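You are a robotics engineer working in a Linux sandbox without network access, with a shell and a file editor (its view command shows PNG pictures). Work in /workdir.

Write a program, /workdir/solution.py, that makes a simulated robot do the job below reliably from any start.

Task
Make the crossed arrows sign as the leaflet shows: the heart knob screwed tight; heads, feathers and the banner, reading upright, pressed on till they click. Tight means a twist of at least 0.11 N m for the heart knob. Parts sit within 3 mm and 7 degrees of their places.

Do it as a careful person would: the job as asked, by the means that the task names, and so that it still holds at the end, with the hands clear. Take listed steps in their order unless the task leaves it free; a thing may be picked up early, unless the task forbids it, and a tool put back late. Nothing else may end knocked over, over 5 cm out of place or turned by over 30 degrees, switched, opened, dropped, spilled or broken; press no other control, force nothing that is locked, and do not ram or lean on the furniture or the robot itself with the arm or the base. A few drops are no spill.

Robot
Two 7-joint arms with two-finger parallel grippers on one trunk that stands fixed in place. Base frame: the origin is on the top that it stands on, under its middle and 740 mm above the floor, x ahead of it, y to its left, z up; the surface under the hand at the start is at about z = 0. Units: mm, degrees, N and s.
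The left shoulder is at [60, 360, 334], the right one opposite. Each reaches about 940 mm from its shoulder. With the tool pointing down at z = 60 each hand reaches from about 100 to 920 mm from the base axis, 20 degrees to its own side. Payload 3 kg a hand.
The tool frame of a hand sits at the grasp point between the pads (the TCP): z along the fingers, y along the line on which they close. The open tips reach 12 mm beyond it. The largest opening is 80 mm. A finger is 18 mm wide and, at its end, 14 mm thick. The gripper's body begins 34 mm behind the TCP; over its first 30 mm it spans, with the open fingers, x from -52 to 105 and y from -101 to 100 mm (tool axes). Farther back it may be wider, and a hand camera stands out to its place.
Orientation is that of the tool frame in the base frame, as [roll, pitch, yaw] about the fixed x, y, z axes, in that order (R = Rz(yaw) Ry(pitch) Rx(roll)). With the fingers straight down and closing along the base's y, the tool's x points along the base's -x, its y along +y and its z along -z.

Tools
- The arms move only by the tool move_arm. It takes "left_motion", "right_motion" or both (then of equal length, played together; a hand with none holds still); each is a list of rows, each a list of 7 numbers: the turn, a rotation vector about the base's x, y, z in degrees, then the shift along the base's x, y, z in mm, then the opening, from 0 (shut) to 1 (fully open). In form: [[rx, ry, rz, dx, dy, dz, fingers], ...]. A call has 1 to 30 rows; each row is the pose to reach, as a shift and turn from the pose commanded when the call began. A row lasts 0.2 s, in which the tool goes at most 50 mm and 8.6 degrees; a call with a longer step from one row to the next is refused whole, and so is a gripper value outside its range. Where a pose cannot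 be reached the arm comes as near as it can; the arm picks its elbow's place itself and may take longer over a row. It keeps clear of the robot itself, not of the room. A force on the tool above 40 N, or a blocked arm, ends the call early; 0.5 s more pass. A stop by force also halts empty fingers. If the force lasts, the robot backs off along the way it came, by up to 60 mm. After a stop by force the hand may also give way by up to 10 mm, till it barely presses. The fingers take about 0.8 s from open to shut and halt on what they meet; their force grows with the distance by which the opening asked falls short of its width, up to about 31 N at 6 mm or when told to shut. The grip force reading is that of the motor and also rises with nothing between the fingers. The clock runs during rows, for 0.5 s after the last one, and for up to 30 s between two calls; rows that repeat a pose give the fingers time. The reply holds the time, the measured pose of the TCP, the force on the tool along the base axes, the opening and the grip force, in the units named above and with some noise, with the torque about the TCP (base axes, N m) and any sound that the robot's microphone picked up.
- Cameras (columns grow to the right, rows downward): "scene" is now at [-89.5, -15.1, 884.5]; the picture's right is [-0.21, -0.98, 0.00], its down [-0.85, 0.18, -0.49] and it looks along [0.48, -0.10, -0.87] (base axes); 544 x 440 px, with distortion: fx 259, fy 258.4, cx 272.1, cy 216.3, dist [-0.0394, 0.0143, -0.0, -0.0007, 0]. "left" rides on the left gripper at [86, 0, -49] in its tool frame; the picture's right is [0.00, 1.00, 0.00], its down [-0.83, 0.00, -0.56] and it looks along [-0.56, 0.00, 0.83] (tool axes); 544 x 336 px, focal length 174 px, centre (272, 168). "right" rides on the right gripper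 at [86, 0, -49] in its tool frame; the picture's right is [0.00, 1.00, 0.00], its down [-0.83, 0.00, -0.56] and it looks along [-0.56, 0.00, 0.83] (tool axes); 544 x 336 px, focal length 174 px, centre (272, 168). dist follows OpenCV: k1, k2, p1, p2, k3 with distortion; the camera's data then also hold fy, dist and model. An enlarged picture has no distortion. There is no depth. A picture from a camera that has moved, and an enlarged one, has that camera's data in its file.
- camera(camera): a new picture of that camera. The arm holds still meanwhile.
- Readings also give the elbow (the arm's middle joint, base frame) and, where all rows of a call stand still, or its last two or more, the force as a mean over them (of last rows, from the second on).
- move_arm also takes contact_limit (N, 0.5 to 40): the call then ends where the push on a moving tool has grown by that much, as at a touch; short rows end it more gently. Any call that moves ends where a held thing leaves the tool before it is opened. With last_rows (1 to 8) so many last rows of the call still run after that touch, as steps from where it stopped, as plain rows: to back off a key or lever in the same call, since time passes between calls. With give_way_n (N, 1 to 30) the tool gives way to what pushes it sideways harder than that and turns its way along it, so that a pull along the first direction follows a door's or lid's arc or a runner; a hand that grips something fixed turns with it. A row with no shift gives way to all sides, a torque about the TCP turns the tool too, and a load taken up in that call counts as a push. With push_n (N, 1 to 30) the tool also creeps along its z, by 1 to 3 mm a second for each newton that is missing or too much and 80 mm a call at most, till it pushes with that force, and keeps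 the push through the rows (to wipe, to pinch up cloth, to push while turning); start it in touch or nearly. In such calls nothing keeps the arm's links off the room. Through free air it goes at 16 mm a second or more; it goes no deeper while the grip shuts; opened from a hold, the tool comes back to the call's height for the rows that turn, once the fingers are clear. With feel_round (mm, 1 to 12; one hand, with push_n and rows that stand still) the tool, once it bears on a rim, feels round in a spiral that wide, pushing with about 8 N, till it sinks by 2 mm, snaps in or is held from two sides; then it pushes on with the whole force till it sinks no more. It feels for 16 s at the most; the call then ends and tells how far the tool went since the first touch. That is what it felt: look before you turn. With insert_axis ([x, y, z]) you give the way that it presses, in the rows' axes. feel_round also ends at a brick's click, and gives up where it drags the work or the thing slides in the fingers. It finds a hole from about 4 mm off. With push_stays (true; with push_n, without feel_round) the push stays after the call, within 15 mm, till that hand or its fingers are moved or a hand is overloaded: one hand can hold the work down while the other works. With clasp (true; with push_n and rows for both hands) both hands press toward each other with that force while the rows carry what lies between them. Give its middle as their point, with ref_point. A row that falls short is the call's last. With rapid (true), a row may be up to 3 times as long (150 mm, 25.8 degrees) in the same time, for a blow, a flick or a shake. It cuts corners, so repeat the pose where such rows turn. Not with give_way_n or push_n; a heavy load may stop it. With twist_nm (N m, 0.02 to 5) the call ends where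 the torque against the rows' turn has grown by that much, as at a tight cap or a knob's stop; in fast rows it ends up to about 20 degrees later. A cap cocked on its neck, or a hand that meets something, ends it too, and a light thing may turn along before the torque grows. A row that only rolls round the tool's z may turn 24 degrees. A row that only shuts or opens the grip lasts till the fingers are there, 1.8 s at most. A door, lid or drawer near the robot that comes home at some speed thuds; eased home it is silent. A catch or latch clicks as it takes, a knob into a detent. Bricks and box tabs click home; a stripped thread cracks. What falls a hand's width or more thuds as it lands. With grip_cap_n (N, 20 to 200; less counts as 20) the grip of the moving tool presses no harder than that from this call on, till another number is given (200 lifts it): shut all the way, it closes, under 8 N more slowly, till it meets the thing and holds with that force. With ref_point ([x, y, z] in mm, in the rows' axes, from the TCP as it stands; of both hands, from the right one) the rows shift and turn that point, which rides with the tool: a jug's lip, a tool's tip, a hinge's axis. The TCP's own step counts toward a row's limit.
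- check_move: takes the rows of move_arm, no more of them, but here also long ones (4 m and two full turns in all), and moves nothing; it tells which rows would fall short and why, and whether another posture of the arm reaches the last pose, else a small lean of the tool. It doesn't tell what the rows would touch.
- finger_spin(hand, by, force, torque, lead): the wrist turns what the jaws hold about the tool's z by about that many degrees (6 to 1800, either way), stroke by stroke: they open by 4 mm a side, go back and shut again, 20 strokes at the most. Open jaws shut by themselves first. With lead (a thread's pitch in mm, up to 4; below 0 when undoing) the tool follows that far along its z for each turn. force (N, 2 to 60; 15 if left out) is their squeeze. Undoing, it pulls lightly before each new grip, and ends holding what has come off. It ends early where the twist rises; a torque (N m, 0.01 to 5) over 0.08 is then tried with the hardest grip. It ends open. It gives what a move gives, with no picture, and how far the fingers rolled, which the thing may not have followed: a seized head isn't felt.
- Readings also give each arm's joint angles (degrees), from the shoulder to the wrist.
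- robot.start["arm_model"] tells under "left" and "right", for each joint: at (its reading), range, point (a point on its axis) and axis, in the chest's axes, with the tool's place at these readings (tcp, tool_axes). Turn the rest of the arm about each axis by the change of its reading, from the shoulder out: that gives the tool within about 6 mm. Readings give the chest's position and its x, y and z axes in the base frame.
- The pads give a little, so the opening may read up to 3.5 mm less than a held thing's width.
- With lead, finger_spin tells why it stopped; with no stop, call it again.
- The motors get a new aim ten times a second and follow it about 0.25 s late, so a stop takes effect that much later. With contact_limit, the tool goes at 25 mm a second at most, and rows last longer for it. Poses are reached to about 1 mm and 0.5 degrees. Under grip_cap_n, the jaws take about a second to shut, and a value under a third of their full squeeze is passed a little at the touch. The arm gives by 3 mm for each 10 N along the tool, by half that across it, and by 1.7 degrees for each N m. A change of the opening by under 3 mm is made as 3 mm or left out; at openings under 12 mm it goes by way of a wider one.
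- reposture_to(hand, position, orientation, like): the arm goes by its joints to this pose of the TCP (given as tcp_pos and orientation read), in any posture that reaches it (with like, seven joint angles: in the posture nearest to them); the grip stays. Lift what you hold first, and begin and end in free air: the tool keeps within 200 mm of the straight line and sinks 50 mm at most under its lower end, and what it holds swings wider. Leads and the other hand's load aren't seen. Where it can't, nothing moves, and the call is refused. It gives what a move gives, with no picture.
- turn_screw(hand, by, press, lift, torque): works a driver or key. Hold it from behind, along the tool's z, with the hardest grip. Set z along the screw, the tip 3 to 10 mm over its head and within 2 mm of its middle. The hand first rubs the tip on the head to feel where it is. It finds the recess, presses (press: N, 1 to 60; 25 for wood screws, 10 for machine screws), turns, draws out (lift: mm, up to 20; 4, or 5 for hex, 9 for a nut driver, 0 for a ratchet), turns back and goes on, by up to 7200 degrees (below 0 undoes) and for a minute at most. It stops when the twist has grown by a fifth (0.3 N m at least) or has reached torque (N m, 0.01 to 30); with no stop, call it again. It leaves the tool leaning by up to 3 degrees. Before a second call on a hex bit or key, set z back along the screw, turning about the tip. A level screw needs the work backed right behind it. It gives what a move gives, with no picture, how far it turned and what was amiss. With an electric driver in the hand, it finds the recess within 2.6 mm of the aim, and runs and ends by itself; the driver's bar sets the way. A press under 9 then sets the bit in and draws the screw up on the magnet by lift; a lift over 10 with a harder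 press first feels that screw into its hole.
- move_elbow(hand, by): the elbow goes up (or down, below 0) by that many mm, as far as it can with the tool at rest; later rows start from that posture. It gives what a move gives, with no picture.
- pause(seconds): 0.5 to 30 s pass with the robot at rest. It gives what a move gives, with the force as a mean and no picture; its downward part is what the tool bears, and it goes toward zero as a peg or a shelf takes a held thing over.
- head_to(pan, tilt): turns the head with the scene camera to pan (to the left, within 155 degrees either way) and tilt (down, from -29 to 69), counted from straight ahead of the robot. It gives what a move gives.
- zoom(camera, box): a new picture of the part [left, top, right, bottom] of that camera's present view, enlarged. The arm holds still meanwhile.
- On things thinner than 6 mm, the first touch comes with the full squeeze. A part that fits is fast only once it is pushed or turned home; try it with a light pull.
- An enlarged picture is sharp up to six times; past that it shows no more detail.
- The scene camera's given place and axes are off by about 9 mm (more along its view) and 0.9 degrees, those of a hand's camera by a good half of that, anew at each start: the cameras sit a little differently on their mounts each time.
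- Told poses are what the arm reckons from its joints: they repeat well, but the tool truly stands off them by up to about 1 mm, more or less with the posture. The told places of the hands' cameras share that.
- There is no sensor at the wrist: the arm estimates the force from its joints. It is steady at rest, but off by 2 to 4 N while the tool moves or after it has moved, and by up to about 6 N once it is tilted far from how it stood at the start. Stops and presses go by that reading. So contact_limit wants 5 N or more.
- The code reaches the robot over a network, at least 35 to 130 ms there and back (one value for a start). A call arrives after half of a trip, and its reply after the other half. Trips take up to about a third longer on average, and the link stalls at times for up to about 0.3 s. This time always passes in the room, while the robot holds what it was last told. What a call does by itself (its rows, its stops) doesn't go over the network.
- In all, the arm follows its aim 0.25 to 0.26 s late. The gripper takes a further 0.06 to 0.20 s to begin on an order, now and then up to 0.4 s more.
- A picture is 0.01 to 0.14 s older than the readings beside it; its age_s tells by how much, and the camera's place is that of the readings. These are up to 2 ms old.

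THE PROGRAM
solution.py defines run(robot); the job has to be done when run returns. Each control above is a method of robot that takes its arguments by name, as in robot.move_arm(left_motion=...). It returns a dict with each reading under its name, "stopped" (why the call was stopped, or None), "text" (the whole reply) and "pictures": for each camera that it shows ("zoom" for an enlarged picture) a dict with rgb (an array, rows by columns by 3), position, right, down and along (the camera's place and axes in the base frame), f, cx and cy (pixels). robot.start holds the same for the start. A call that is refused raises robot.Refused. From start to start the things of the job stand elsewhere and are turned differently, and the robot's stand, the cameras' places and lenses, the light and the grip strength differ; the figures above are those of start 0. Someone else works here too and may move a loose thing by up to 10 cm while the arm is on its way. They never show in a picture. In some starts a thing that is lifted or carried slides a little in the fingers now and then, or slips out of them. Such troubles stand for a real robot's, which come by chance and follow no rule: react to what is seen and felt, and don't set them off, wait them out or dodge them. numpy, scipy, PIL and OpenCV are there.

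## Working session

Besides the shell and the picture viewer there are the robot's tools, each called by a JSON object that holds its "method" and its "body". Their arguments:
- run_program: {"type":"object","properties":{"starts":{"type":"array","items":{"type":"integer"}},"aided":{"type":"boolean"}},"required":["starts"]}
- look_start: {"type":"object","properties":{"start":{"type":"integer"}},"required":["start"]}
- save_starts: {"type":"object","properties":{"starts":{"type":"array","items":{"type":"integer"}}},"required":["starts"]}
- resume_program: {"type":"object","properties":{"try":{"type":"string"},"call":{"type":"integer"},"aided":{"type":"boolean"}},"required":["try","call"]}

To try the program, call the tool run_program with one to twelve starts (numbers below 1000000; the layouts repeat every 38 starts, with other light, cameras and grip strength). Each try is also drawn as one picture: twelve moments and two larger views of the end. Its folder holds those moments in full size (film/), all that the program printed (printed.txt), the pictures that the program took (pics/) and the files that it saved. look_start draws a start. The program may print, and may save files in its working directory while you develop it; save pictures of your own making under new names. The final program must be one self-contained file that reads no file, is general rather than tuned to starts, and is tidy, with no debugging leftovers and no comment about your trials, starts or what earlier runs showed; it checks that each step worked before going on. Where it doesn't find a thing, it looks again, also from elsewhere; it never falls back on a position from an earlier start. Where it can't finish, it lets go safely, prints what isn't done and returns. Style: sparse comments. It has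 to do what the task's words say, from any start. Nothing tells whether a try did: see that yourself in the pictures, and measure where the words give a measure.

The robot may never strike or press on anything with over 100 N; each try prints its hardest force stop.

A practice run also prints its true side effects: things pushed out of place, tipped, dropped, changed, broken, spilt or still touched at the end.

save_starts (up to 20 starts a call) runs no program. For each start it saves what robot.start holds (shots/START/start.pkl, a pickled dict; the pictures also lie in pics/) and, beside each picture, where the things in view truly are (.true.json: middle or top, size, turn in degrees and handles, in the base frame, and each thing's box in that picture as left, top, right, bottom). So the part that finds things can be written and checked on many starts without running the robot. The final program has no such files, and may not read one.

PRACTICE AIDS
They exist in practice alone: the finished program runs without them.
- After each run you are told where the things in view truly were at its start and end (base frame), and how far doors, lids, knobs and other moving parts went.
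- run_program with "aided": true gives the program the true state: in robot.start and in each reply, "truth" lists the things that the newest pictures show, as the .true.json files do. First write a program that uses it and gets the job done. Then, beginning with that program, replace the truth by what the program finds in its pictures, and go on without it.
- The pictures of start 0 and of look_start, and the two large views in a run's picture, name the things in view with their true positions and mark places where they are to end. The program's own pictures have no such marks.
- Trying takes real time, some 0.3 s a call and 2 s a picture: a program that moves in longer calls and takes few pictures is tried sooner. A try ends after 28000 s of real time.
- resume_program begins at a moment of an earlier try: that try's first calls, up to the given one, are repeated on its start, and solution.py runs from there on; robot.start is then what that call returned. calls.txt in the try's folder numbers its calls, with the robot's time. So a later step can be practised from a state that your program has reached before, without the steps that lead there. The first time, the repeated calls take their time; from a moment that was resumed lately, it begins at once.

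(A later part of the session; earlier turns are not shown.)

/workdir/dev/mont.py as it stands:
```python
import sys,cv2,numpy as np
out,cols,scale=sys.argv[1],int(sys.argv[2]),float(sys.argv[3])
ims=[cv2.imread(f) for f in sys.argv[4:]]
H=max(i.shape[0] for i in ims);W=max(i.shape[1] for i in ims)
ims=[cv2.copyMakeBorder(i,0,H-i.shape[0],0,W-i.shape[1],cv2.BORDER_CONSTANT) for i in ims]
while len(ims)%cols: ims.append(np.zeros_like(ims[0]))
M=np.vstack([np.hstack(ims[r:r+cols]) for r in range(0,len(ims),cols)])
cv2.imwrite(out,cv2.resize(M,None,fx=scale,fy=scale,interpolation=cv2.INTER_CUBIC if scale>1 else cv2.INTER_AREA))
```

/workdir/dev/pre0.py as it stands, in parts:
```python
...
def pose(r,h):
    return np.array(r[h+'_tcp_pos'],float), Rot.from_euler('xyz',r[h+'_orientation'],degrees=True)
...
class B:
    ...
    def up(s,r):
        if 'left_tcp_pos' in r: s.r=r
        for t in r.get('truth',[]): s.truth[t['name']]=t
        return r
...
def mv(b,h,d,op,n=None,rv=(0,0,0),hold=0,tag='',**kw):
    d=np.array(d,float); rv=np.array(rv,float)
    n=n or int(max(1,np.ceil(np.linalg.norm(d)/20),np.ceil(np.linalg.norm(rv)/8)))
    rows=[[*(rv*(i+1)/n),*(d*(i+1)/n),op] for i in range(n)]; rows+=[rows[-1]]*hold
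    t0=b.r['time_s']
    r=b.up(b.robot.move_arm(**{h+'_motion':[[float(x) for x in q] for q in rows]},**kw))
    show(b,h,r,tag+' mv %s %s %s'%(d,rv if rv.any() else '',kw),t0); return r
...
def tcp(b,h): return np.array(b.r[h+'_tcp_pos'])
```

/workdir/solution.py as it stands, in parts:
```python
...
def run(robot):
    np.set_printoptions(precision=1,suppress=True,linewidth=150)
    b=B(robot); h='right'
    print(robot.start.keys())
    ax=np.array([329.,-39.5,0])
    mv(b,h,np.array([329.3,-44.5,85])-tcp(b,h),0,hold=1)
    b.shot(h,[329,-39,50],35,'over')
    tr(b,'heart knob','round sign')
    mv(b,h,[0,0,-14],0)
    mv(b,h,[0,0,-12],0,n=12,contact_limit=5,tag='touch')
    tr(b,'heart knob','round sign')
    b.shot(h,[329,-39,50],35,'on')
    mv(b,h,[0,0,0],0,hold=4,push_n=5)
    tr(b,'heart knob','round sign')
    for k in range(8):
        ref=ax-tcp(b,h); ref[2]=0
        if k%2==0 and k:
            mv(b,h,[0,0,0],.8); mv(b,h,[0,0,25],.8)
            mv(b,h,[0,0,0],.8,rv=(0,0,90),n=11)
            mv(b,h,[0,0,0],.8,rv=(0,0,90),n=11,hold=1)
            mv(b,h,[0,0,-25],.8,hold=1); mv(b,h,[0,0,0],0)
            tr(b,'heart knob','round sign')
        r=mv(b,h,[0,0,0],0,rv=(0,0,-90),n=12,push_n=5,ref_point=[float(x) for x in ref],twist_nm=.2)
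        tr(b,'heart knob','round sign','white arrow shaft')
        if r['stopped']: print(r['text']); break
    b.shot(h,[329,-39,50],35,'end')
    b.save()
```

```bash
cd /workdir; D=$(ls -d runs/* | tail -1); grep -v ^REP $D/printed.txt | cut -c1-330 | head -60; Z=($(ls $D/pics/*zoom.png | tail -3)); python3 dev/mont.py dev/v.png 3 .8 ${Z[@]}
```

```text
 mv [  0.   0. -40.]  {} | [271.1, 134.9, 19.7] [179.8, -0.1, -165.9] F [0.1, 1.1, 0.4] M [0.01, 0.02, 0.09] w 40.0 0.2 dt 1.2 None {}
touch mv [  0.   0. -12.]  {'contact_limit': 6} | [270.5, 134.6, 12.5] [179.9, 0.0, -165.9] F [-0.3, 1.4, 0.0] M [-0.1, -0.08, 0.09] w 40.0 0.1 dt 1.8 stopped in row 6 (left hand): the force on the tool changed by as much as was asked; the commanded pose now lies on the row's line, as far along as the tool got {'stopped in row 6
 mv [0.  0.  1.5]  {} | [270.4, 135.1, 14.2] [179.8, -0.1, -165.9] F [-0.3, 1.3, -0.4] M [-0.07, -0.04, 0.1] w 40.0 0.0 dt 1.0 None {}
close mv [0. 0. 0.]  {} | [270.4, 135.1, 14.2] [179.8, -0.1, -165.9] F [-0.3, 1.3, -0.4] M [-0.06, -0.04, 0.1] w 15.2 30.3 dt 1.3 None {}
 mv [ 0.  0. 80.]  {} | [269.8, 135.4, 93.2] [179.8, -0.1, -165.9] F [1.3, 1.3, -0.3] M [0.0, 0.02, 0.07] w 15.2 31.2 dt 1.6 None {}
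   TRUTH white arrow shaft [290.0, 140.0, 91.0] -166.0 0 [80.0, 103.0] {}
   TRUTH white arrow shaft [332.0, -38.0, 67.0] -42.0 0 [56.0, 79.0] {}
   TRUTH round sign [332.0, -38.0, 21.0] -87.0 0 [0.0, 41.0] {}
insert mv [  0.   0. -46.]  {'contact_limit': 6} | [347.1, -51.8, 45.9] [-180.0, 0.0, -42.2] F [-0.2, 1.4, 0.8] M [-0.15, 0.03, 0.11] w 15.2 30.8 dt 3.0 stopped in row 10 (left hand): the force on the tool changed by as much as was asked; the commanded pose now lies on the row's line, as far along as the tool got {'stopped in ro
   TRUTH white arrow shaft [332.0, -39.0, 44.0] -42.0 1 [31.0, 56.0] {}
   TRUTH round sign [332.0, -38.0, 21.0] -87.0 0 [0.0, 41.0] {}
feel mv [0. 0. 0.]  {'push_n': 8, 'feel_round': 3} | [344.2, -52.0, 32.1] [179.9, -0.3, -42.2] F [2.4, 2.3, 0.3] M [-0.19, 0.36, 0.02] w 15.2 31.0 dt 4.9 stopped in row 4 (left hand): it sank and bears again, or is held from two sides; the commanded pose is now the measured one {'the left tool went since the first touch': [-2.7,
   TRUTH white arrow shaft [330.0, -39.0, 30.0] -42.0 1 [18.0, 41.0] {}
   TRUTH round sign [329.0, -38.0, 21.0] -87.0 0 [0.0, 41.0] {}
open mv [0. 0. 0.]  {} | [344.3, -52.0, 32.0] [179.9, -0.3, -42.2] F [2.5, 2.1, 0.5] M [-0.12, 0.39, 0.05] w 28.2 0.0 dt 1.6 None {}
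 mv [ 0.  0. 60.]  {} | [344.7, -51.8, 92.5] [179.9, -0.4, -42.2] F [0.2, 0.6, 1.4] M [-0.1, -0.01, -0.01] w 28.2 0.1 dt 1.3 None {}
   TRUTH white arrow shaft [329.0, -39.0, 30.0] -42.0 0 [18.0, 41.0] {}
   TRUTH round sign [329.0, -38.0, 21.0] -87.0 0 [0.0, 41.0] {}
 mv [  0.   0. 100.]  {} | [344.4, -51.7, 192.3] [179.9, -0.3, -42.2] F [-0.1, 0.5, 0.4] M [0.09, -0.05, 0.07] w 79.8 0.0 dt 2.0 None {}
 mv [  0.   0. -40.]  {} | [352.3, -217.0, 20.0] [-180.0, -0.2, -178.1] F [-1.3, 0.4, 0.2] M [0.06, -0.1, 0.11] w 40.0 0.0 dt 1.3 None {}
touch mv [  0.   0. -12.]  {'contact_limit': 6} | [351.8, -217.3, 12.2] [-180.0, -0.2, -178.2] F [1.0, -0.8, -1.4] M [0.08, 0.08, 0.04] w 40.0 0.0 dt 1.8 stopped in row 6 (right hand): the force on the tool passed its limit at 40 N (the readings are from after the stop); the commanded pose is now the measured one {'stops so far'
 mv [0.  0.  1.8]  {} | [351.8, -217.1, 14.3] [-180.0, -0.2, -178.2] F [0.0, -0.3, 0.7] M [-0.01, 0.01, 0.01] w 40.0 0.1 dt 1.0 None {'stops so far': '1, the hardest at 40 N'}
close mv [0. 0. 0.]  {} | [351.9, -217.1, 14.2] [-180.0, -0.2, -178.2] F [-0.3, -0.6, 0.1] M [0.02, -0.04, 0.03] w 15.2 30.8 dt 1.2 None {'stops so far': '1, the hardest at 40 N'}
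 mv [ 0.  0. 80.]  {} | [351.7, -217.1, 94.0] [-180.0, -0.2, -178.2] F [0.6, -1.8, -1.1] M [0.3, 0.16, 0.02] w 15.2 30.7 dt 1.7 None {'stops so far': '1, the hardest at 40 N'}
   TRUTH brown arrow shaft [332.0, -218.0, 92.0] 2.0 0 [80.0, 103.0] {}
   TRUTH brown arrow shaft [329.0, -37.0, 67.0] 48.0 0 [56.0, 79.0] {}
   TRUTH round sign [329.0, -38.0, 21.0] -87.0 0 [0.0, 41.0] {}
insert mv [  0.   0. -46.]  {'contact_limit': 6} | [342.1, -23.4, 38.8] [-180.0, -0.3, -132.1] F [0.5, -0.1, 0.2] M [0.06, -0.01, 0.1] w 15.2 31.3 dt 3.4 stopped in row 12 (right hand): the force on the tool changed by as much as was asked; the commanded pose now lies on the row's line, as far along as the tool got {'stops so fa
   TRUTH brown arrow shaft [328.0, -38.0, 36.0] 48.0 0 [24.0, 49.0] {}
   TRUTH round sign [329.0, -38.0, 21.0] -87.0 0 [0.0, 41.0] {}
feel mv [0. 0. 0.]  {'push_n': 8, 'feel_round': 3} | [342.8, -25.2, 32.1] [-180.0, 0.1, -132.1] F [-0.1, -0.7, 0.8] M [0.22, 0.03, 0.13] w 15.2 31.4 dt 3.8 stopped in row 4 (right hand): it sank and bears again, or is held from two sides; the commanded pose is now the measured one {'the right tool went since the first touch': [0
   TRUTH brown arrow shaft [329.0, -40.0, 30.0] 48.0 0 [18.0, 41.0] {}
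   TRUTH round sign [329.0, -39.0, 21.0] -87.0 0 [0.0, 41.0] {}
open mv [0. 0. 0.]  {} | [342.9, -25.2, 32.0] [-180.0, 0.1, -132.1] F [0.6, -0.1, 1.1] M [0.13, 0.13, 0.1] w 28.2 0.0 dt 1.6 None {'stops so far': '1, the hardest at 40 N'}
 mv [ 0.  0. 60.]  {} | [342.7, -25.1, 92.3] [180.0, 0.1, -132.2] F [0.9, -1.2, -0.5] M [0.12, 0.04, 0.12] w 28.2 0.0 dt 1.2 None {'stops so far': '1, the hardest at 40 N'}
   TRUTH brown arrow shaft [329.0, -40.0, 30.0] 48.0 0 [18.0, 41.0] {}
   TRUTH round sign [329.0, -39.0, 21.0] -87.0 0 [0.0, 41.0] {}
 mv [  0.   0. 100.]  {} | [342.2, -25.2, 191.9] [-180.0, 0.3, -132.1] F [-0.1, -0.3, -1.0] M [-0.08, 0.16, -0.04] w 80.0 0.0 dt 2.0 None {'stops so far': '1, the hardest at 40 N'}
 mv [  0.   0. -74.]  {} | [628.5, -408.6, 26.3] [-179.8, 0.1, -178.9] F [0.2, -0.4, 0.2] M [0.03, 0.08, 0.15] w 80.0 0.0 dt 1.5 None {'stops so far': '1, the hardest at 40 N'}
close mv [0. 0. 0.]  {} | [628.3, -408.5, 26.2] [-179.8, 0.1, -178.9] F [0.4, -0.5, 0.3] M [0.06, 0.1, 0.13] w 42.5 31.2 dt 1.7 None {'stops so far': '1, the hardest at 40 N'}
 mv [ 0.  0. 80.]  {} | [627.8, -408.5, 105.7] [-179.8, 0.1, -178.9] F [0.7, -0.8, 0.1] M [0.03, 0.11, 0.01] w 42.5 31.0 dt 1.4 None {'stops so far': '1, the hardest at 40 N'}
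   TRUTH heart knob [628.0, -402.0, 93.0] -134.0 1 [79.0, 106.0] {}
REFUSED [380, -200, 300] 90 [  17.7  -22.1  -23.8  162.9   74.7   78.1 -141. ] it found no way there; nothing moved
```

View /workdir/dev/v.png

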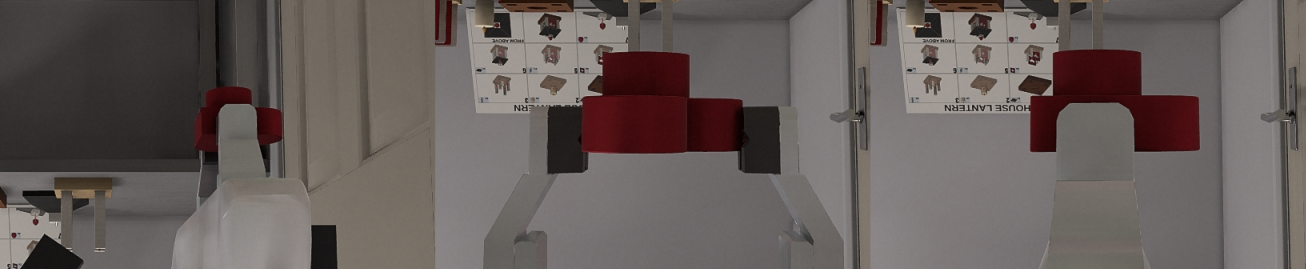

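```bash
cd /workdir; tail -2 runs/008_start0/calls.txt; sed -i "s/    print(robot.start.keys())/    K={h:Kin(h,robot.start) for h in ('left','right')} if 'arm_model' in robot.start else None; print(K); b.go(h,[340,-60,150],0,op=0)/" solution.py
```

```text
86 87.3 s reposture_to
87 88.9 s reposture_to
```

{"method": "resume_program", "body": {"try": "runs/008_start0", "call": 87, "aided": true}}

```text
start 0: the program ran to its end; ended at 102 s after 16 calls; force stops 1, the hardest at 40 N; side effects: ca knob is still touched; picture: runs/009_start0/film.png
truly, at the start (base frame, mm): round sign middle [332.0, -38.0, 21.0], turned -87.0 degrees; white arrow shaft middle [290.0, 140.0, 12.0], turned -166.0 degrees; brown arrow shaft middle [332.0, -218.0, 12.0], turned 2.0 degrees; white arrow head middle [196.0, -312.0, 5.0], turned -54.0 degrees; white arrow feather middle [543.0, 300.0, 5.0], turned -99.0 degrees; brown arrow head middle [256.0, 288.0, 5.0], turned 144.0 degrees; brown arrow feather middle [325.0, -429.0, 5.0], turned 17.0 degrees; heart knob middle [628.0, -403.0, 13.0], turned -134.0 degrees; word banner middle [343.0, -339.0, 5.0], turned 26.0 degrees; leaflet middle [628.0, -63.0, 133.0], turned -90.0 degrees; light switch rocker middle [734.0, -500.0, 453.0], turned to 7.0 degrees (shut -7.0, open 7.0)
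truly, at the end (base frame, mm): round sign middle [329.0, -39.0, 21.0], turned -87.0 degrees; white arrow shaft middle [329.0, -39.0, 30.0], turned -42.0 degrees; brown arrow shaft middle [329.0, -39.0, 30.0], turned 48.0 degrees; white arrow head middle [196.0, -312.0, 5.0], turned -54.0 degrees; white arrow feather middle [543.0, 300.0, 5.0], turned -99.0 degrees; brown arrow head middle [256.0, 288.0, 5.0], turned 144.0 degrees; brown arrow feather middle [325.0, -429.0, 5.0], turned 17.0 degrees; heart knob middle [330.0, -37.0, 51.0], turned 151.0 degrees; word banner middle [343.0, -339.0, 5.0], turned 26.0 degrees; red short wedge block middle [421.0, 383.0, 9.0], turned -3.0 degrees; pink slim slant block middle [283.0, 381.0, 9.0], turned 4.0 degrees; leaflet middle [628.0, -63.0, 133.0], turned -90.0 degrees; pink long wedge block middle [428.0, 456.0, 9.0], turned 4.0 degrees; red square block middle [283.0, 454.0, 9.0], turned -178.0 degrees; white square block middle [428.0, 527.0, 9.0], turned -176.0 degrees; teal wide slant block middle [283.0, 527.0, 9.0], turned -176.0 degrees
truly, parts that move: light switch rocker turns from -7 (shut) to 7 (open) degrees: 7 at the start, 7 to 7 on the way, 7 at the end
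| [329.0, -44.6, 85.1] [-180.0, -0.3, 179.9] F [-1.4, -0.6, 0.4] M [0.14, -0.08, -0.01] w 42.5 31.1 dt 1.7  {}
   TRUTH heart knob [328.0, -38.0, 72.0] -136.0 1 [59.0, 85.0] {}
   TRUTH round sign [329.0, -39.0, 21.0] -87.0 0 [0.0, 41.0] {}
 mv [  0.   0. -14.]  {} | [329.2, -44.7, 71.0] [-180.0, -0.2, 179.9] F [0.7, -0.1, 1.5] M [0.16, 0.13, 0.02] w 42.5 31.0 dt 1.2  {}
touch mv [  0.   0. -12.]  {'contact_limit': 5} | [328.8, -44.4, 64.2] [179.9, -0.2, 179.9] F [-0.9, 0.0, -2.8] M [0.11, 0.01, 0.02] w 42.5 31.1 dt 2.3 stopped in row 8 (right hand): the force on the tool changed by as much as was asked; the commanded pose now l {}
   TRUTH heart knob [328.0, -38.0, 51.0] -136.0 0 [38.0, 64.0] {}
   TRUTH round sign [329.0, -39.0, 21.0] -87.0 0 [0.0, 41.0] {}
 mv [0. 0. 0.]  {'push_n': 5} | [328.8, -44.4, 64.1] [179.8, -0.2, 179.9] F [-2.4, -1.9, 4.1] M [0.13, 0.08, 0.02] w 42.5 31.3 dt 2.0  {}
   TRUTH heart knob [328.0, -38.0, 51.0] -136.0 0 [38.0, 64.0] {}
   TRUTH round sign [329.0, -39.0, 21.0] -87.0 0 [0.0, 41.0] {}
 mv [0. 0. 0.] [  0.   0. -90.] {'push_n': 5, 'ref_point': [0.19999999999998863, 4.899999999999999, 0.0], 'twist_nm': 0.2} | [324.7, -40.5, 63.8] [179.7, -0.2, 106.3] F [1.7, -1.1, 0.5] M [0.1, 0.16, 0.2] w 42.5 30.5 dt 4.2 stopped in row 12 (right hand): the torque grew by the amount asked; the commanded pose is now the measured on {}
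   TRUTH heart knob [330.0, -38.0, 51.0] 151.0 0 [38.0, 64.0] {}
   TRUTH round sign [329.0, -39.0, 21.0] -87.0 0 [0.0, 41.0] {}
   TRUTH white arrow shaft [330.0, -40.0, 30.0] -42.0 0 [18.0, 41.0] {}
time_s: 101.2
left_tcp_pos: [380.3, 250.0, 250.1]
left_orientation: [-179.8, -0.2, -179.9]
left_wrist_force: [0.7, 2.3, 0.9]
left_moment: [-0.24, 0.01, 0.09]
left_width: 79.8
left_finger_force: 0.0
left_joint angles: [8.3, -31.7, 11.4, 162.1, 8.2, 49.4, 12.8]
left_elbow: [-38.0, 358.1, 645.3]
right_tcp_pos: [324.7, -40.5, 63.8]
right_orientation: [179.7, -0.2, 106.3]
right_wrist_force: [1.7, -1.1, 0.5]
right_moment: [0.1, 0.16, 0.2]
right_width: 42.5
right_finger_force: 30.5
right_joint angles: [67.8, 13.8, -14.4, 152.4, 14.1, 14.3, 113.7]
right_elbow: [137.1, -225.9, 622.2]
right joints allow a turn about the tool's z of: [40.0, -360.0]
chest position: [0.1, 0.0, 333.9]
chest axes: [[1.0, 0.0, 0.0], [0.0, 1.0, 0.0], [0.0, 0.0, 1.0]]
head pan, tilt: [-12.0, 60.8]
stops so far: 1, the hardest at 40 N
stopped in row 12 (right hand): the torque grew by the amount asked; the commanded pose is now the measured one
```

```bash
cd /workdir; tail -3 runs/009_start0/calls.txt; cat >> dev/pre0.py <<'E'
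def trs(b,*names):
    b.up(b.robot.pause(seconds=.5))
    print('   T',[(n[:11],b.truth[n]['centre'],b.truth[n]['yaw'],b.truth[n]['tilt']) for n in names])
E
cat dev/pre0.py > solution.py; cat >> solution.py <<'E'
def run(robot):
    np.set_printoptions(precision=1,suppress=True,linewidth=150)
    h='right'
    b=B(robot); b.up(robot.pause(seconds=.5))
    ax=np.array([329.,-39.5,0])
    def ref():
        r=ax-tcp(b,h); r[2]=0; return [float(x) for x in r]
    for k in range(7):
        mv(b,h,[0,0,0],.8); mv(b,h,[0,0,22],.8)
        for j in range(2): mv(b,h,[0,0,0],.8,rv=(0,0,90),n=11,ref_point=ref())
        mv(b,h,[0,0,-22],.8,hold=1); mv(b,h,[0,0,0],0)
        for j in range(2):
            r=mv(b,h,[0,0,0],0,rv=(0,0,-90),n=12,push_n=4,ref_point=ref(),tag='TURN',twist_nm=.6)
            print('   T',[(n[:11],b.truth[n]['centre'],b.truth[n]['yaw'],b.truth[n]['tilt']) for n in ('heart knob','round sign')], r['right_joint angles'])
            if r['stopped']: return
E
```

```text
101 101.3 s camera
102 101.5 s camera
103 101.6 s zoom
```

{"method": "resume_program", "body": {"try": "runs/009_start0", "call": 102, "aided": true}}

```text
start 0: the program ran to its end; ended at 223 s after 57 calls; force stops 1, the hardest at 54 N; side effects: ca knob is still touched; picture: runs/010_start0/film.png
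truly, at the start (base frame, mm): round sign middle [332.0, -38.0, 21.0], turned -87.0 degrees; white arrow shaft middle [290.0, 140.0, 12.0], turned -166.0 degrees; brown arrow shaft middle [332.0, -218.0, 12.0], turned 2.0 degrees; white arrow head middle [196.0, -312.0, 5.0], turned -54.0 degrees; white arrow feather middle [543.0, 300.0, 5.0], turned -99.0 degrees; brown arrow head middle [256.0, 288.0, 5.0], turned 144.0 degrees; brown arrow feather middle [325.0, -429.0, 5.0], turned 17.0 degrees; heart knob middle [628.0, -403.0, 13.0], turned -134.0 degrees; word banner middle [343.0, -339.0, 5.0], turned 26.0 degrees; leaflet middle [628.0, -63.0, 133.0], turned -90.0 degrees; light switch rocker middle [734.0, -500.0, 453.0], turned to 7.0 degrees (shut -7.0, open 7.0)
truly, at the end (base frame, mm): round sign middle [319.0, -22.0, 21.0], turned -90.0 degrees; white arrow shaft middle [320.0, -23.0, 30.0], turned -45.0 degrees; brown arrow shaft middle [319.0, -22.0, 30.0], turned 45.0 degrees; white arrow head middle [196.0, -312.0, 5.0], turned -54.0 degrees; white arrow feather middle [543.0, 300.0, 5.0], turned -99.0 degrees; brown arrow head middle [256.0, 288.0, 5.0], turned 144.0 degrees; brown arrow feather middle [325.0, -429.0, 5.0], turned 17.0 degrees; heart knob middle [320.0, -21.0, 49.0], turned 148.0 degrees; word banner middle [343.0, -339.0, 5.0], turned 26.0 degrees; red short wedge block middle [421.0, 383.0, 9.0], turned -3.0 degrees; pink slim slant block middle [283.0, 381.0, 9.0], turned 4.0 degrees; leaflet middle [628.0, -63.0, 133.0], turned -90.0 degrees; pink long wedge block middle [428.0, 456.0, 9.0], turned 4.0 degrees; red square block middle [283.0, 454.0, 9.0], turned -178.0 degrees; white square block middle [428.0,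 527.0, 9.0], turned -176.0 degrees; teal wide slant block middle [283.0, 527.0, 9.0], turned -176.0 degrees
truly, parts that move: light switch rocker turns from -7 (shut) to 7 (open) degrees: 7 at the start, 7 to 7 on the way, 7 at the end
.]  {} | [338.7, -31.6, 74.2] [179.3, 0.1, -73.6] F [2.9, 1.1, 4.1] M [-0.13, 0.0, 0.14] w 0.0 21.3 dt 1.5  {}
TURN mv [0. 0. 0.] [  0.   0. -90.] {'push_n': 4, 'ref_point': [-9.699999999999989, -7.899999999999999, 0.0], 'twist_nm': 0.6} | [336.0, -50.4, 74.0] [179.3, -0.1, -163.3] F [1.5, -1.5, 5.1] M [-0.02, 0.21, -0.03] w 0.0 21.7 dt 3.0  {}
   T [('heart knob', [319.0, -25.0, 49.0], -131.0, 0), ('round sign', [320.0, -26.0, 21.0], -90.0, 0)] [84.7, 13.8, -31.4, 152.0, 26.6, 17.5, 12.0]
TURN mv [0. 0. 0.] [  0.   0. -90.] {'push_n': 4, 'ref_point': [-7.0, 10.899999999999999, 0.0], 'twist_nm': 0.6} | [317.0, -46.6, 74.3] [179.3, 0.1, 106.5] F [-0.9, -1.9, 5.3] M [-0.04, 0.24, 0.14] w 0.0 21.0 dt 3.0  {}
   T [('heart knob', [321.0, -22.0, 49.0], -166.0, 0), ('round sign', [322.0, -23.0, 21.0], -90.0, 0)] [105.2, 16.7, -46.5, 152.7, 37.8, 18.9, 97.3]
 mv [0. 0. 0.]  {} | [317.0, -46.6, 74.3] [179.4, 0.1, 106.4] F [1.3, 0.0, -0.4] M [-0.05, 0.16, 0.1] w 63.5 0.1 dt 1.9  {}
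 mv [ 0.  0. 22.]  {} | [317.7, -46.0, 95.2] [179.1, 0.2, 106.7] F [-1.0, -0.1, -1.0] M [-0.16, 0.1, 0.11] w 63.5 0.1 dt 1.0  {}
 mv [0. 0. 0.] [ 0.  0. 90.] {'ref_point': [11.300000000000011, 6.5, 0.0]} | [335.2, -50.9, 95.3] [179.1, 0.1, -163.2] F [-0.4, -0.8, -1.0] M [0.0, 0.01, 0.11] w 63.5 0.1 dt 3.0  {}
 mv [0. 0. 0.] [ 0.  0. 90.] {'ref_point': [-6.199999999999989, 11.399999999999999, 0.0]} | [340.7, -33.1, 95.4] [179.1, 0.2, -73.1] F [-0.3, -1.0, -0.5] M [0.19, 0.02, 0.07] w 63.5 0.1 dt 2.8  {}
 mv [  0.   0. -22.]  {} | [340.7, -33.1, 73.4] [179.0, 0.2, -73.3] F [-0.1, -1.6, 1.8] M [0.19, 0.05, 0.15] w 63.5 0.1 dt 1.2  {}
 mv [0. 0. 0.]  {} | [341.3, -33.0, 74.1] [179.1, 0.3, -73.4] F [1.4, 0.8, 2.0] M [-0.02, -0.09, 0.16] w 0.0 23.8 dt 1.8  {}
TURN mv [0. 0. 0.] [  0.   0. -90.] {'push_n': 4, 'ref_point': [-12.300000000000011, -6.5, 0.0], 'twist_nm': 0.6} | [334.6, -52.3, 73.8] [179.2, 0.0, -163.5] F [0.5, 1.1, 3.2] M [-0.12, 0.38, 0.06] w 0.0 24.5 dt 3.1  {}
   T [('heart knob', [319.0, -22.0, 49.0], 164.0, 0), ('round sign', [319.0, -24.0, 21.0], -90.0, 0)] [88.1, 14.1, -34.2, 152.2, 29.4, 17.7, 10.0]
TURN mv [0. 0. 0.] [  0.   0. -90.] {'push_n': 4, 'ref_point': [-5.600000000000023, 12.799999999999997, 0.0], 'twist_nm': 0.6} | [316.1, -45.6, 74.1] [179.1, 0.1, 106.3] F [-0.8, -2.5, 6.0] M [0.0, -0.07, 0.12] w 0.0 24.4 dt 3.1  {}
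   T [('heart knob', [320.0, -21.0, 49.0], 148.0, 0), ('round sign', [319.0, -22.0, 21.0], -90.0, 0)] [108.4, 18.0, -48.9, 152.4, 41.3, 19.5, 95.2]
```

```bash
cd /workdir; D=$(ls -d runs/* | tail -1); echo $D; grep -E '^TURN|^   T' $D/printed.txt | sed 's/mv .*twist_nm[^|]*|//' | cut -c1-250 | head -60
```

```text
runs/010_start0
TURN  [332.1, -42.9, 63.7] [179.8, 0.0, -163.6] F [2.2, 2.5, 2.7] M [-0.03, -0.05, 0.11] w 42.5 30.7 dt 3.1  {}
   T [('heart knob', [334.0, -48.0, 51.0], 61.0, 0), ('round sign', [333.0, -47.0, 21.0], -90.0, 0)] [56.8, 13.6, -6.1, 152.1, 6.6, 14.4, 28.0]
TURN  [325.3, -44.6, 63.7] [179.8, 0.0, 106.4] F [2.0, -2.9, 4.3] M [-0.15, 0.13, -0.02] w 42.5 30.8 dt 3.0  {}
   T [('heart knob', [319.0, -47.0, 50.0], -29.0, 0), ('round sign', [320.0, -45.0, 21.0], -89.0, 0)] [76.6, 14.4, -22.2, 152.5, 20.9, 14.9, 108.5]
TURN  [337.0, -45.4, 75.3] [179.3, 0.1, -163.7] F [2.1, -2.7, 5.7] M [-0.26, 0.08, 0.19] w 0.0 22.4 dt 3.0  {}
   T [('heart knob', [319.0, -44.0, 50.0], -129.0, 0), ('round sign', [320.0, -45.0, 21.0], -89.0, 0)] [61.8, 11.7, -11.3, 152.3, 10.2, 16.0, 24.6]
TURN  [321.9, -47.2, 75.3] [179.2, 0.2, 106.5] F [1.3, -1.9, 4.1] M [0.07, 0.45, -0.05] w 0.0 22.7 dt 3.2  {}
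   T [('heart knob', [319.0, -39.0, 50.0], 157.0, 0), ('round sign', [319.0, -40.0, 21.0], -89.0, 0)] [81.5, 12.0, -27.3, 154.0, 18.1, 15.6, 110.9]
TURN  [336.1, -45.0, 74.9] [179.4, 0.3, -163.5] F [2.2, -2.3, 4.3] M [-0.07, 0.19, 0.17] w 0.0 24.0 dt 3.1  {}
   T [('heart knob', [320.0, -38.0, 50.0], 114.0, 0), ('round sign', [319.0, -39.0, 21.0], -89.0, 0)] [71.0, 12.3, -19.2, 152.2, 15.8, 16.1, 20.5]
TURN  [322.8, -46.0, 75.1] [179.2, 0.1, 106.5] F [-0.4, -4.2, 3.6] M [0.09, 0.02, 0.02] w 0.0 23.2 dt 3.1  {}
   T [('heart knob', [320.0, -36.0, 50.0], 51.0, 0), ('round sign', [319.0, -35.0, 21.0], -89.0, 0)] [90.3, 13.5, -34.6, 153.3, 25.4, 16.5, 105.5]
TURN  [336.5, -45.2, 74.8] [179.2, 0.2, -163.5] F [2.9, -3.4, 7.1] M [-0.14, 0.26, 0.08] w 0.0 24.1 dt 3.0  {}
   T [('heart knob', [320.0, -35.0, 49.0], 23.0, 0), ('round sign', [319.0, -34.0, 21.0], -89.0, 0)] [76.4, 13.0, -23.8, 151.8, 20.3, 16.7, 17.2]
TURN  [322.0, -46.9, 74.6] [179.5, 0.3, 106.6] F [-2.9, -2.2, 5.5] M [-0.26, 0.16, 0.09] w 0.0 24.6 dt 3.0  {}
   T [('heart knob', [319.0, -31.0, 49.0], -30.0, 0), ('round sign', [320.0, -29.0, 21.0], -89.0, 0)] [96.3, 14.7, -39.7, 152.9, 30.0, 17.8, 102.2]
TURN  [335.6, -47.0, 74.3] [179.2, 0.2, -163.6] F [2.1, -1.2, 3.9] M [-0.19, 0.17, 0.06] w 0.0 18.6 dt 3.0  {}
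   T [('heart knob', [317.0, -31.0, 49.0], -68.0, 0), ('round sign', [318.0, -30.0, 21.0], -90.0, 0)] [80.2, 13.2, -27.1, 152.0, 23.1, 16.8, 15.1]
TURN  [320.5, -46.0, 74.6] [179.0, 0.0, 106.4] F [-1.6, -1.4, 4.7] M [-0.14, 0.22, 0.09] w 0.0 19.1 dt 3.0  {}
   T [('heart knob', [317.0, -26.0, 49.0], -104.0, 0), ('round sign', [319.0, -27.0, 21.0], -90.0, 0)] [99.9, 15.5, -42.3, 152.8, 34.0, 17.7, 99.7]
TURN  [336.0, -50.4, 74.0] [179.3, -0.1, -163.3] F [1.5, -1.5, 5.1] M [-0.02, 0.21, -0.03] w 0.0 21.7 dt 3.0  {}
   T [('heart knob', [319.0, -25.0, 49.0], -131.0, 0), ('round sign', [320.0, -26.0, 21.0], -90.0, 0)] [84.7, 13.8, -31.4, 152.0, 26.6, 17.5, 12.0]
TURN  [317.0, -46.6, 74.3] [179.3, 0.1, 106.5] F [-0.9, -1.9, 5.3] M [-0.04, 0.24, 0.14] w 0.0 21.0 dt 3.0  {}
   T [('heart knob', [321.0, -22.0, 49.0], -166.0, 0), ('round sign', [322.0, -23.0, 21.0], -90.0, 0)] [105.2, 16.7, -46.5, 152.7, 37.8, 18.9, 97.3]
TURN  [334.6, -52.3, 73.8] [179.2, 0.0, -163.5] F [0.5, 1.1, 3.2] M [-0.12, 0.38, 0.06] w 0.0 24.5 dt 3.1  {}
   T [('heart knob', [319.0, -22.0, 49.0], 164.0, 0), ('round sign', [319.0, -24.0, 21.0], -90.0, 0)] [88.1, 14.1, -34.2, 152.2, 29.4, 17.7, 10.0]
TURN  [316.1, -45.6, 74.1] [179.1, 0.1, 106.3] F [-0.8, -2.5, 6.0] M [0.0, -0.07, 0.12] w 0.0 24.4 dt 3.1  {}
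   T [('heart knob', [320.0, -21.0, 49.0], 148.0, 0), ('round sign', [319.0, -22.0, 21.0], -90.0, 0)] [108.4, 18.0, -48.9, 152.4, 41.3, 19.5, 95.2]
```

```bash
cd /workdir; cat dev/pre0.py > solution.py; cat >> solution.py <<'E'
def run(robot):
    np.set_printoptions(precision=1,suppress=True,linewidth=150)
    h='right'
    b=B(robot); b.up(robot.pause(seconds=.5))
    def T(): print('   T',[(n[:11],b.truth[n]['centre'],b.truth[n]['yaw'],b.truth[n]['tilt']) for n in ('heart knob','round sign')], b.r['right_joint angles'])
    def level():
        R=pose(b.r,h)[1]; z=R.apply([0,0,1.]); return np.degrees(np.cross(z,[0,0,-1.]))
    side=None
    def ref():
        R=pose(b.r,h)[1]; return [float(x) for x in R.apply([0,4.9*side,0])]
    side=1
    for k in range(14):
        mv(b,h,[0,0,0],.8); mv(b,h,[0,0,22],.8,rv=level())
        mv(b,h,[0,0,0],.8,rv=(0,0,180),n=10); side=-side
        mv(b,h,[0,0,-22],.8,hold=1); mv(b,h,[0,0,0],0)
        if b.r['right_width']<40: print('lost'); return
        for j in range(2):
            r=mv(b,h,[0,0,0],0,rv=(0,0,-90),n=15,push_n=10,ref_point=ref(),tag='TURN',twist_nm=.5)
            T()
            if r['stopped']: break
        if r['stopped']: break
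    for j in range(12):
        r=mv(b,h,[0,0,0],0,rv=(0,0,-3),n=3,hold=3,push_n=15,ref_point=ref(),tag='TURN'); T()
E
```

```text
(no output)
```

{"method": "resume_program", "body": {"try": "runs/009_start0", "call": 102, "aided": true}}

```text
start 0: the program ran to its end; ended at 218 s after 55 calls; force stops 0; side effects: ca brown is still touched; ca knob is still touched; picture: runs/011_start0/film.png
truly, at the start (base frame, mm): round sign middle [332.0, -38.0, 21.0], turned -87.0 degrees; white arrow shaft middle [290.0, 140.0, 12.0], turned -166.0 degrees; brown arrow shaft middle [332.0, -218.0, 12.0], turned 2.0 degrees; white arrow head middle [196.0, -312.0, 5.0], turned -54.0 degrees; white arrow feather middle [543.0, 300.0, 5.0], turned -99.0 degrees; brown arrow head middle [256.0, 288.0, 5.0], turned 144.0 degrees; brown arrow feather middle [325.0, -429.0, 5.0], turned 17.0 degrees; heart knob middle [628.0, -403.0, 13.0], turned -134.0 degrees; word banner middle [343.0, -339.0, 5.0], turned 26.0 degrees; leaflet middle [628.0, -63.0, 133.0], turned -90.0 degrees; light switch rocker middle [734.0, -500.0, 453.0], turned to 7.0 degrees (shut -7.0, open 7.0)
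truly, at the end (base frame, mm): round sign middle [329.0, -37.0, 21.0], turned -97.0 degrees; white arrow shaft middle [329.0, -37.0, 30.0], turned -53.0 degrees; brown arrow shaft middle [329.0, -37.0, 29.0], turned 34.0 degrees; white arrow head middle [196.0, -312.0, 5.0], turned -54.0 degrees; white arrow feather middle [543.0, 300.0, 5.0], turned -99.0 degrees; brown arrow head middle [256.0, 288.0, 5.0], turned 144.0 degrees; heart knob middle [330.0, -36.0, 48.0], turned 145.0 degrees; word banner middle [343.0, -339.0, 5.0], turned 26.0 degrees; red short wedge block middle [421.0, 383.0, 9.0], turned -3.0 degrees; pink slim slant block middle [283.0, 381.0, 9.0], turned 4.0 degrees; leaflet middle [628.0, -63.0, 133.0], turned -90.0 degrees; pink long wedge block middle [428.0, 456.0, 9.0], turned 4.0 degrees; red square block middle [283.0, 454.0, 9.0], turned -178.0 degrees; white square block middle [428.0, 527.0, 9.0], turned -176.0 degrees; teal wide slant block middle [283.0, 527.0, 9.0], turned -176.0 degrees
truly, parts that move: light switch rocker turns from -7 (shut) to 7 (open) degrees: 7 at the start, 7 to 7 on the way, 7 at the end
0.0, 116.6] F [-1.0, -2.2, 13.3] M [0.04, 0.02, 0.35] w 43.5 30.6 dt 1.9  {}
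   T [('heart knob', [329.0, -36.0, 48.0], 163.0, 0), ('round sign', [329.0, -38.0, 21.0], -92.0, 0)] [92.0, 22.1, -32.9, 148.8, 44.0, 17.0, 81.7]
TURN mv [0. 0. 0.] [ 0.  0. -3.] {'push_n': 15, 'ref_point': [4.381355760512904, 2.194019530409971, 6.00076931582203e-16]} | [324.6, -39.9, 44.0] [-180.0, 0.0, 113.8] F [-2.3, -0.5, 15.2] M [-0.23, 0.04, 0.45] w 43.5 31.0 dt 1.8  {}
   T [('heart knob', [330.0, -36.0, 48.0], 160.0, 0), ('round sign', [329.0, -38.0, 21.0], -93.0, 0)] [92.6, 22.3, -33.4, 148.6, 44.5, 17.2, 84.3]
TURN mv [0. 0. 0.] [ 0.  0. -3.] {'push_n': 15, 'ref_point': [4.483302372464142, 1.9773719521267104, -6.000769315822031e-16]} | [324.7, -39.4, 44.0] [180.0, 0.1, 110.8] F [0.8, -1.3, 15.0] M [-0.12, 0.22, 0.45] w 43.5 30.9 dt 1.8  {}
   T [('heart knob', [330.0, -36.0, 48.0], 157.0, 0), ('round sign', [329.0, -38.0, 21.0], -94.0, 0)] [93.2, 22.5, -33.8, 148.5, 44.9, 17.5, 87.0]
TURN mv [0. 0. 0.] [ 0.  0. -3.] {'push_n': 15, 'ref_point': [4.580645814340472, 1.740024115799871, 6.003227429052238e-16]} | [324.6, -38.9, 44.2] [-180.0, 0.0, 107.7] F [0.3, 1.7, 13.3] M [-0.17, 0.27, 0.43] w 43.5 31.0 dt 1.8  {}
   T [('heart knob', [330.0, -36.0, 48.0], 154.0, 0), ('round sign', [329.0, -37.0, 21.0], -94.0, 0)] [93.8, 22.6, -34.3, 148.4, 45.4, 17.6, 89.9]
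TURN mv [0. 0. 0.] [ 0.  0. -3.] {'push_n': 15, 'ref_point': [4.668041258142573, 1.489761998534903, -6.000769315822031e-16]} | [324.8, -38.6, 44.2] [180.0, 0.1, 104.9] F [-0.9, -1.0, 15.0] M [-0.1, 0.2, 0.43] w 43.5 31.1 dt 1.8  {}
   T [('heart knob', [330.0, -36.0, 48.0], 151.0, 0), ('round sign', [329.0, -37.0, 21.0], -95.0, 0)] [94.3, 22.8, -34.7, 148.3, 45.8, 17.9, 92.3]
TURN mv [0. 0. 0.] [ 0.  0. -3.] {'push_n': 15, 'ref_point': [4.7352427886745145, 1.2599506864580112, 5.997914838407059e-16]} | [324.6, -38.6, 44.2] [180.0, 0.0, 101.8] F [-1.4, 0.0, 13.3] M [0.09, 0.1, 0.53] w 43.5 30.7 dt 1.9  {}
   T [('heart knob', [330.0, -36.0, 48.0], 148.0, 0), ('round sign', [329.0, -37.0, 21.0], -96.0, 0)] [94.8, 23.0, -35.2, 148.2, 46.4, 18.0, 95.1]
TURN mv [0. 0. 0.] [ 0.  0. -3.] {'push_n': 15, 'ref_point': [4.796450204932257, 1.002030654024772, 6.000769315822033e-16]} | [324.6, -38.4, 44.2] [179.9, 0.0, 98.9] F [1.4, -0.7, 14.7] M [-0.01, 0.23, 0.53] w 43.5 31.0 dt 1.8  {}
   T [('heart knob', [330.0, -36.0, 48.0], 145.0, 0), ('round sign', [329.0, -37.0, 21.0], -97.0, 0)] [95.4, 23.2, -35.6, 148.1, 46.9, 18.2, 97.7]
```

```bash
cd /workdir; D=$(ls -d runs/* | tail -1); echo $D; grep -E '^TURN|^   T|lost' $D/printed.txt | sed "s/mv [^|]*|//; s/'heart knob', //; s/'round sign', //" | paste - - | cut -c1-290 | head -60
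```

```text
runs/011_start0
TURN  [328.2, -34.5, 63.5] [-180.0, 0.0, -163.5] F [-3.0, -3.0, 11.3] M [0.07, 0.07, 0.15] w 42.5 30.4 dt 3.6  {}	   T [([330.0, -40.0, 51.0], 61.0, 0), ([329.0, -39.0, 21.0], -87.0, 0)] [59.0, 14.1, -7.1, 151.2, 6.7, 14.9, 29.2]
TURN  [334.1, -38.1, 63.3] [-179.8, 0.0, 106.8] F [-2.3, -3.7, 9.5] M [0.09, 0.24, 0.15] w 42.5 31.1 dt 3.6  {}	   T [([328.0, -40.0, 50.0], -28.0, 0), ([329.0, -39.0, 21.0], -87.0, 0)] [77.2, 15.8, -23.1, 150.2, 22.3, 16.6, 106.5]
TURN  [330.6, -43.7, 59.6] [179.6, 0.2, -163.6] F [0.7, -3.7, 11.2] M [0.04, 0.24, 0.12] w 42.5 31.5 dt 3.6  {}	   T [([327.0, -38.0, 50.0], -118.0, 0), ([329.0, -39.0, 21.0], -87.0, 0)] [65.7, 14.7, -13.2, 152.0, 15.1, 13.7, 21.8]
TURN  [324.5, -40.6, 59.4] [179.7, 0.1, 106.5] F [-1.1, -3.2, 9.6] M [-0.03, 0.18, 0.07] w 42.5 31.2 dt 3.6  {}	   T [([330.0, -37.0, 50.0], 152.0, 0), ([329.0, -39.0, 21.0], -87.0, 0)] [86.3, 17.1, -29.4, 151.1, 30.7, 16.0, 101.7]
TURN  [328.1, -34.0, 56.3] [-179.8, 0.4, -163.2] F [-2.3, -4.1, 10.6] M [-0.08, 0.06, 0.03] w 43.5 30.8 dt 3.7  {}	   T [([330.0, -39.0, 50.0], 62.0, 0), ([329.0, -39.0, 21.0], -87.0, 0)] [73.9, 16.6, -19.0, 150.5, 20.1, 14.5, 19.4]
TURN  [334.3, -37.8, 56.3] [-179.8, 0.2, 106.9] F [-2.4, -0.7, 9.0] M [-0.1, 0.07, 0.07] w 43.5 31.4 dt 3.6  {}	   T [([328.0, -40.0, 49.0], -28.0, 0), ([329.0, -38.0, 21.0], -87.0, 0)] [90.7, 20.0, -33.9, 148.5, 36.9, 18.4, 96.1]
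TURN  [330.4, -43.8, 52.3] [179.6, 0.0, -163.5] F [1.5, -2.6, 10.7] M [0.15, 0.28, -0.04] w 43.5 31.1 dt 3.6  {}	   T [([327.0, -38.0, 49.0], -118.0, 0), ([329.0, -38.0, 21.0], -87.0, 0)] [73.2, 16.9, -18.8, 151.1, 24.6, 13.8, 14.7]
TURN  [324.5, -40.0, 52.0] [179.6, -0.2, 106.7] F [-0.3, -2.8, 13.4] M [-0.11, 0.24, 0.14] w 43.5 30.3 dt 3.6  {}	   T [([330.0, -37.0, 49.0], 152.0, 0), ([329.0, -38.0, 21.0], -87.0, 0)] [92.3, 20.2, -33.7, 149.7, 41.2, 16.7, 93.8]
TURN  [327.5, -34.4, 47.8] [-179.9, 0.3, -163.4] F [-1.6, -5.4, 10.0] M [0.11, 0.12, 0.14] w 43.5 31.6 dt 3.6  {}	   T [([330.0, -39.0, 49.0], 63.0, 0), ([329.0, -39.0, 21.0], -87.0, 0)] [78.1, 18.9, -21.6, 149.6, 27.9, 14.1, 13.7]
TURN  [334.0, -37.3, 47.7] [180.0, 0.0, 106.8] F [0.5, -0.9, 12.2] M [-0.34, -0.15, -0.01] w 43.5 30.8 dt 3.6  {}	   T [([328.0, -40.0, 48.0], -27.0, 0), ([329.0, -39.0, 21.0], -87.0, 0)] [94.0, 23.0, -35.8, 147.3, 45.0, 18.9, 90.3]
TURN  [329.5, -44.0, 44.2] [180.0, 0.2, -163.1] F [-0.6, 1.4, 8.8] M [-0.13, 0.17, 0.0] w 43.5 31.1 dt 4.0  {}	   T [([327.0, -38.0, 48.0], -117.0, 0), ([328.0, -38.0, 21.0], -88.0, 0)] [75.9, 18.9, -20.3, 150.4, 28.8, 13.2, 11.6]
TURN  [325.0, -42.8, 44.0] [180.0, 0.2, 133.8] F [-1.0, -3.4, 0.3] M [0.14, 0.12, 0.07] w 43.5 30.4 dt 3.8 stopped in row 12 (right hand): the torque grew by the amount asked; the commanded pose is now the measured on {}	   T [([329.0, -38.0, 48.0], -180.0, 0), ([329.0, -39.0, 21.0], -91.0
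TURN  [325.0, -42.4, 44.0] [-180.0, 0.1, 131.0] F [-2.2, -3.5, 14.3] M [-0.14, 0.16, 0.16] w 43.5 31.4 dt 1.8  {}	   T [([329.0, -37.0, 48.0], 177.0, 0), ([329.0, -39.0, 21.0], -91.0, 0)] [89.4, 21.3, -30.8, 149.3, 41.5, 16.1, 69.0]
TURN  [325.0, -42.0, 44.2] [180.0, 0.1, 128.3] F [-2.3, -3.6, 13.7] M [-0.12, 0.04, 0.26] w 43.5 31.2 dt 2.0  {}	   T [([329.0, -37.0, 48.0], 175.0, 0), ([329.0, -39.0, 21.0], -91.0, 0)] [89.9, 21.4, -31.2, 149.2, 42.0, 16.3, 71.3]
TURN  [325.2, -41.3, 44.3] [-180.0, 0.0, 125.2] F [-0.4, -2.5, 16.2] M [-0.03, 0.19, 0.32] w 43.5 31.6 dt 1.8  {}	   T [([329.0, -37.0, 48.0], 171.0, 0), ([329.0, -38.0, 21.0], -91.0, 0)] [90.4, 21.6, -31.6, 149.0, 42.6, 16.6, 74.1]
TURN  [325.1, -41.1, 44.3] [180.0, 0.0, 122.3] F [-1.1, -2.2, 13.2] M [0.05, 0.05, 0.31] w 43.5 31.0 dt 1.9  {}	   T [([330.0, -37.0, 48.0], 169.0, 0), ([329.0, -38.0, 21.0], -91.0, 0)] [91.0, 21.8, -32.1, 148.9, 43.0, 16.7, 76.6]
TURN  [324.6, -40.5, 44.2] [-180.0, 0.0, 119.4] F [-2.2, -1.9, 12.7] M [0.03, -0.18, 0.4] w 43.5 31.2 dt 1.8  {}	   T [([329.0, -36.0, 48.0], 166.0, 0), ([329.0, -38.0, 21.0], -92.0, 0)] [91.5, 21.9, -32.5, 148.9, 43.5, 16.9, 79.3]
TURN  [324.5, -40.2, 44.2] [180.0, 0.0, 116.6] F [-1.0, -2.2, 13.3] M [0.04, 0.02, 0.35] w 43.5 30.6 dt 1.9  {}	   T [([329.0, -36.0, 48.0], 163.0, 0), ([329.0, -38.0, 21.0], -92.0, 0)] [92.0, 22.1, -32.9, 148.8, 44.0, 17.0, 81.7]
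TURN  [324.6, -39.9, 44.0] [-180.0, 0.0, 113.8] F [-2.3, -0.5, 15.2] M [-0.23, 0.04, 0.45] w 43.5 31.0 dt 1.8  {}	   T [([330.0, -36.0, 48.0], 160.0, 0), ([329.0, -38.0, 21.0], -93.0, 0)] [92.6, 22.3, -33.4, 148.6, 44.5, 17.2, 84.3]
TURN  [324.7, -39.4, 44.0] [180.0, 0.1, 110.8] F [0.8, -1.3, 15.0] M [-0.12, 0.22, 0.45] w 43.5 30.9 dt 1.8  {}	   T [([330.0, -36.0, 48.0], 157.0, 0), ([329.0, -38.0, 21.0], -94.0, 0)] [93.2, 22.5, -33.8, 148.5, 44.9, 17.5, 87.0]
TURN  [324.6, -38.9, 44.2] [-180.0, 0.0, 107.7] F [0.3, 1.7, 13.3] M [-0.17, 0.27, 0.43] w 43.5 31.0 dt 1.8  {}	   T [([330.0, -36.0, 48.0], 154.0, 0), ([329.0, -37.0, 21.0], -94.0, 0)] [93.8, 22.6, -34.3, 148.4, 45.4, 17.6, 89.9]
TURN  [324.8, -38.6, 44.2] [180.0, 0.1, 104.9] F [-0.9, -1.0, 15.0] M [-0.1, 0.2, 0.43] w 43.5 31.1 dt 1.8  {}	   T [([330.0, -36.0, 48.0], 151.0, 0), ([329.0, -37.0, 21.0], -95.0, 0)] [94.3, 22.8, -34.7, 148.3, 45.8, 17.9, 92.3]
TURN  [324.6, -38.6, 44.2] [180.0, 0.0, 101.8] F [-1.4, 0.0, 13.3] M [0.09, 0.1, 0.53] w 43.5 30.7 dt 1.9  {}	   T [([330.0, -36.0, 48.0], 148.0, 0), ([329.0, -37.0, 21.0], -96.0, 0)] [94.8, 23.0, -35.2, 148.2, 46.4, 18.0, 95.1]
TURN  [324.6, -38.4, 44.2] [179.9, 0.0, 98.9] F [1.4, -0.7, 14.7] M [-0.01, 0.23, 0.53] w 43.5 31.0 dt 1.8  {}	   T [([330.0, -36.0, 48.0], 145.0, 0), ([329.0, -37.0, 21.0], -97.0, 0)] [95.4, 23.2, -35.6, 148.1, 46.9, 18.2, 97.7]
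```

```bash
cd /workdir; python3 - <<'E'
s=open('solution.py').read()
s=s.replace("mv(b,h,[0,0,-22],.8,hold=1); mv(b,h,[0,0,0],0)","mv(b,h,[0,0,61-.5*k-tcp(b,h)[2]],.8,hold=1); mv(b,h,[0,0,0],0)")
s=s.replace("range(14)","range(16)").replace("n=15,push_n=10","n=12,push_n=10").replace("twist_nm=.5","twist_nm=.35")
s=s.replace("for j in range(12):\n        r=mv(b,h,[0,0,0],0,rv=(0,0,-3),n=3,hold=3,push_n=15","for j in range(12):\n        r=mv(b,h,[0,0,0],0,rv=(0,0,-4),n=3,hold=3,push_n=25")
open('solution.py','w').write(s)
E
```

```text
(no output)
```

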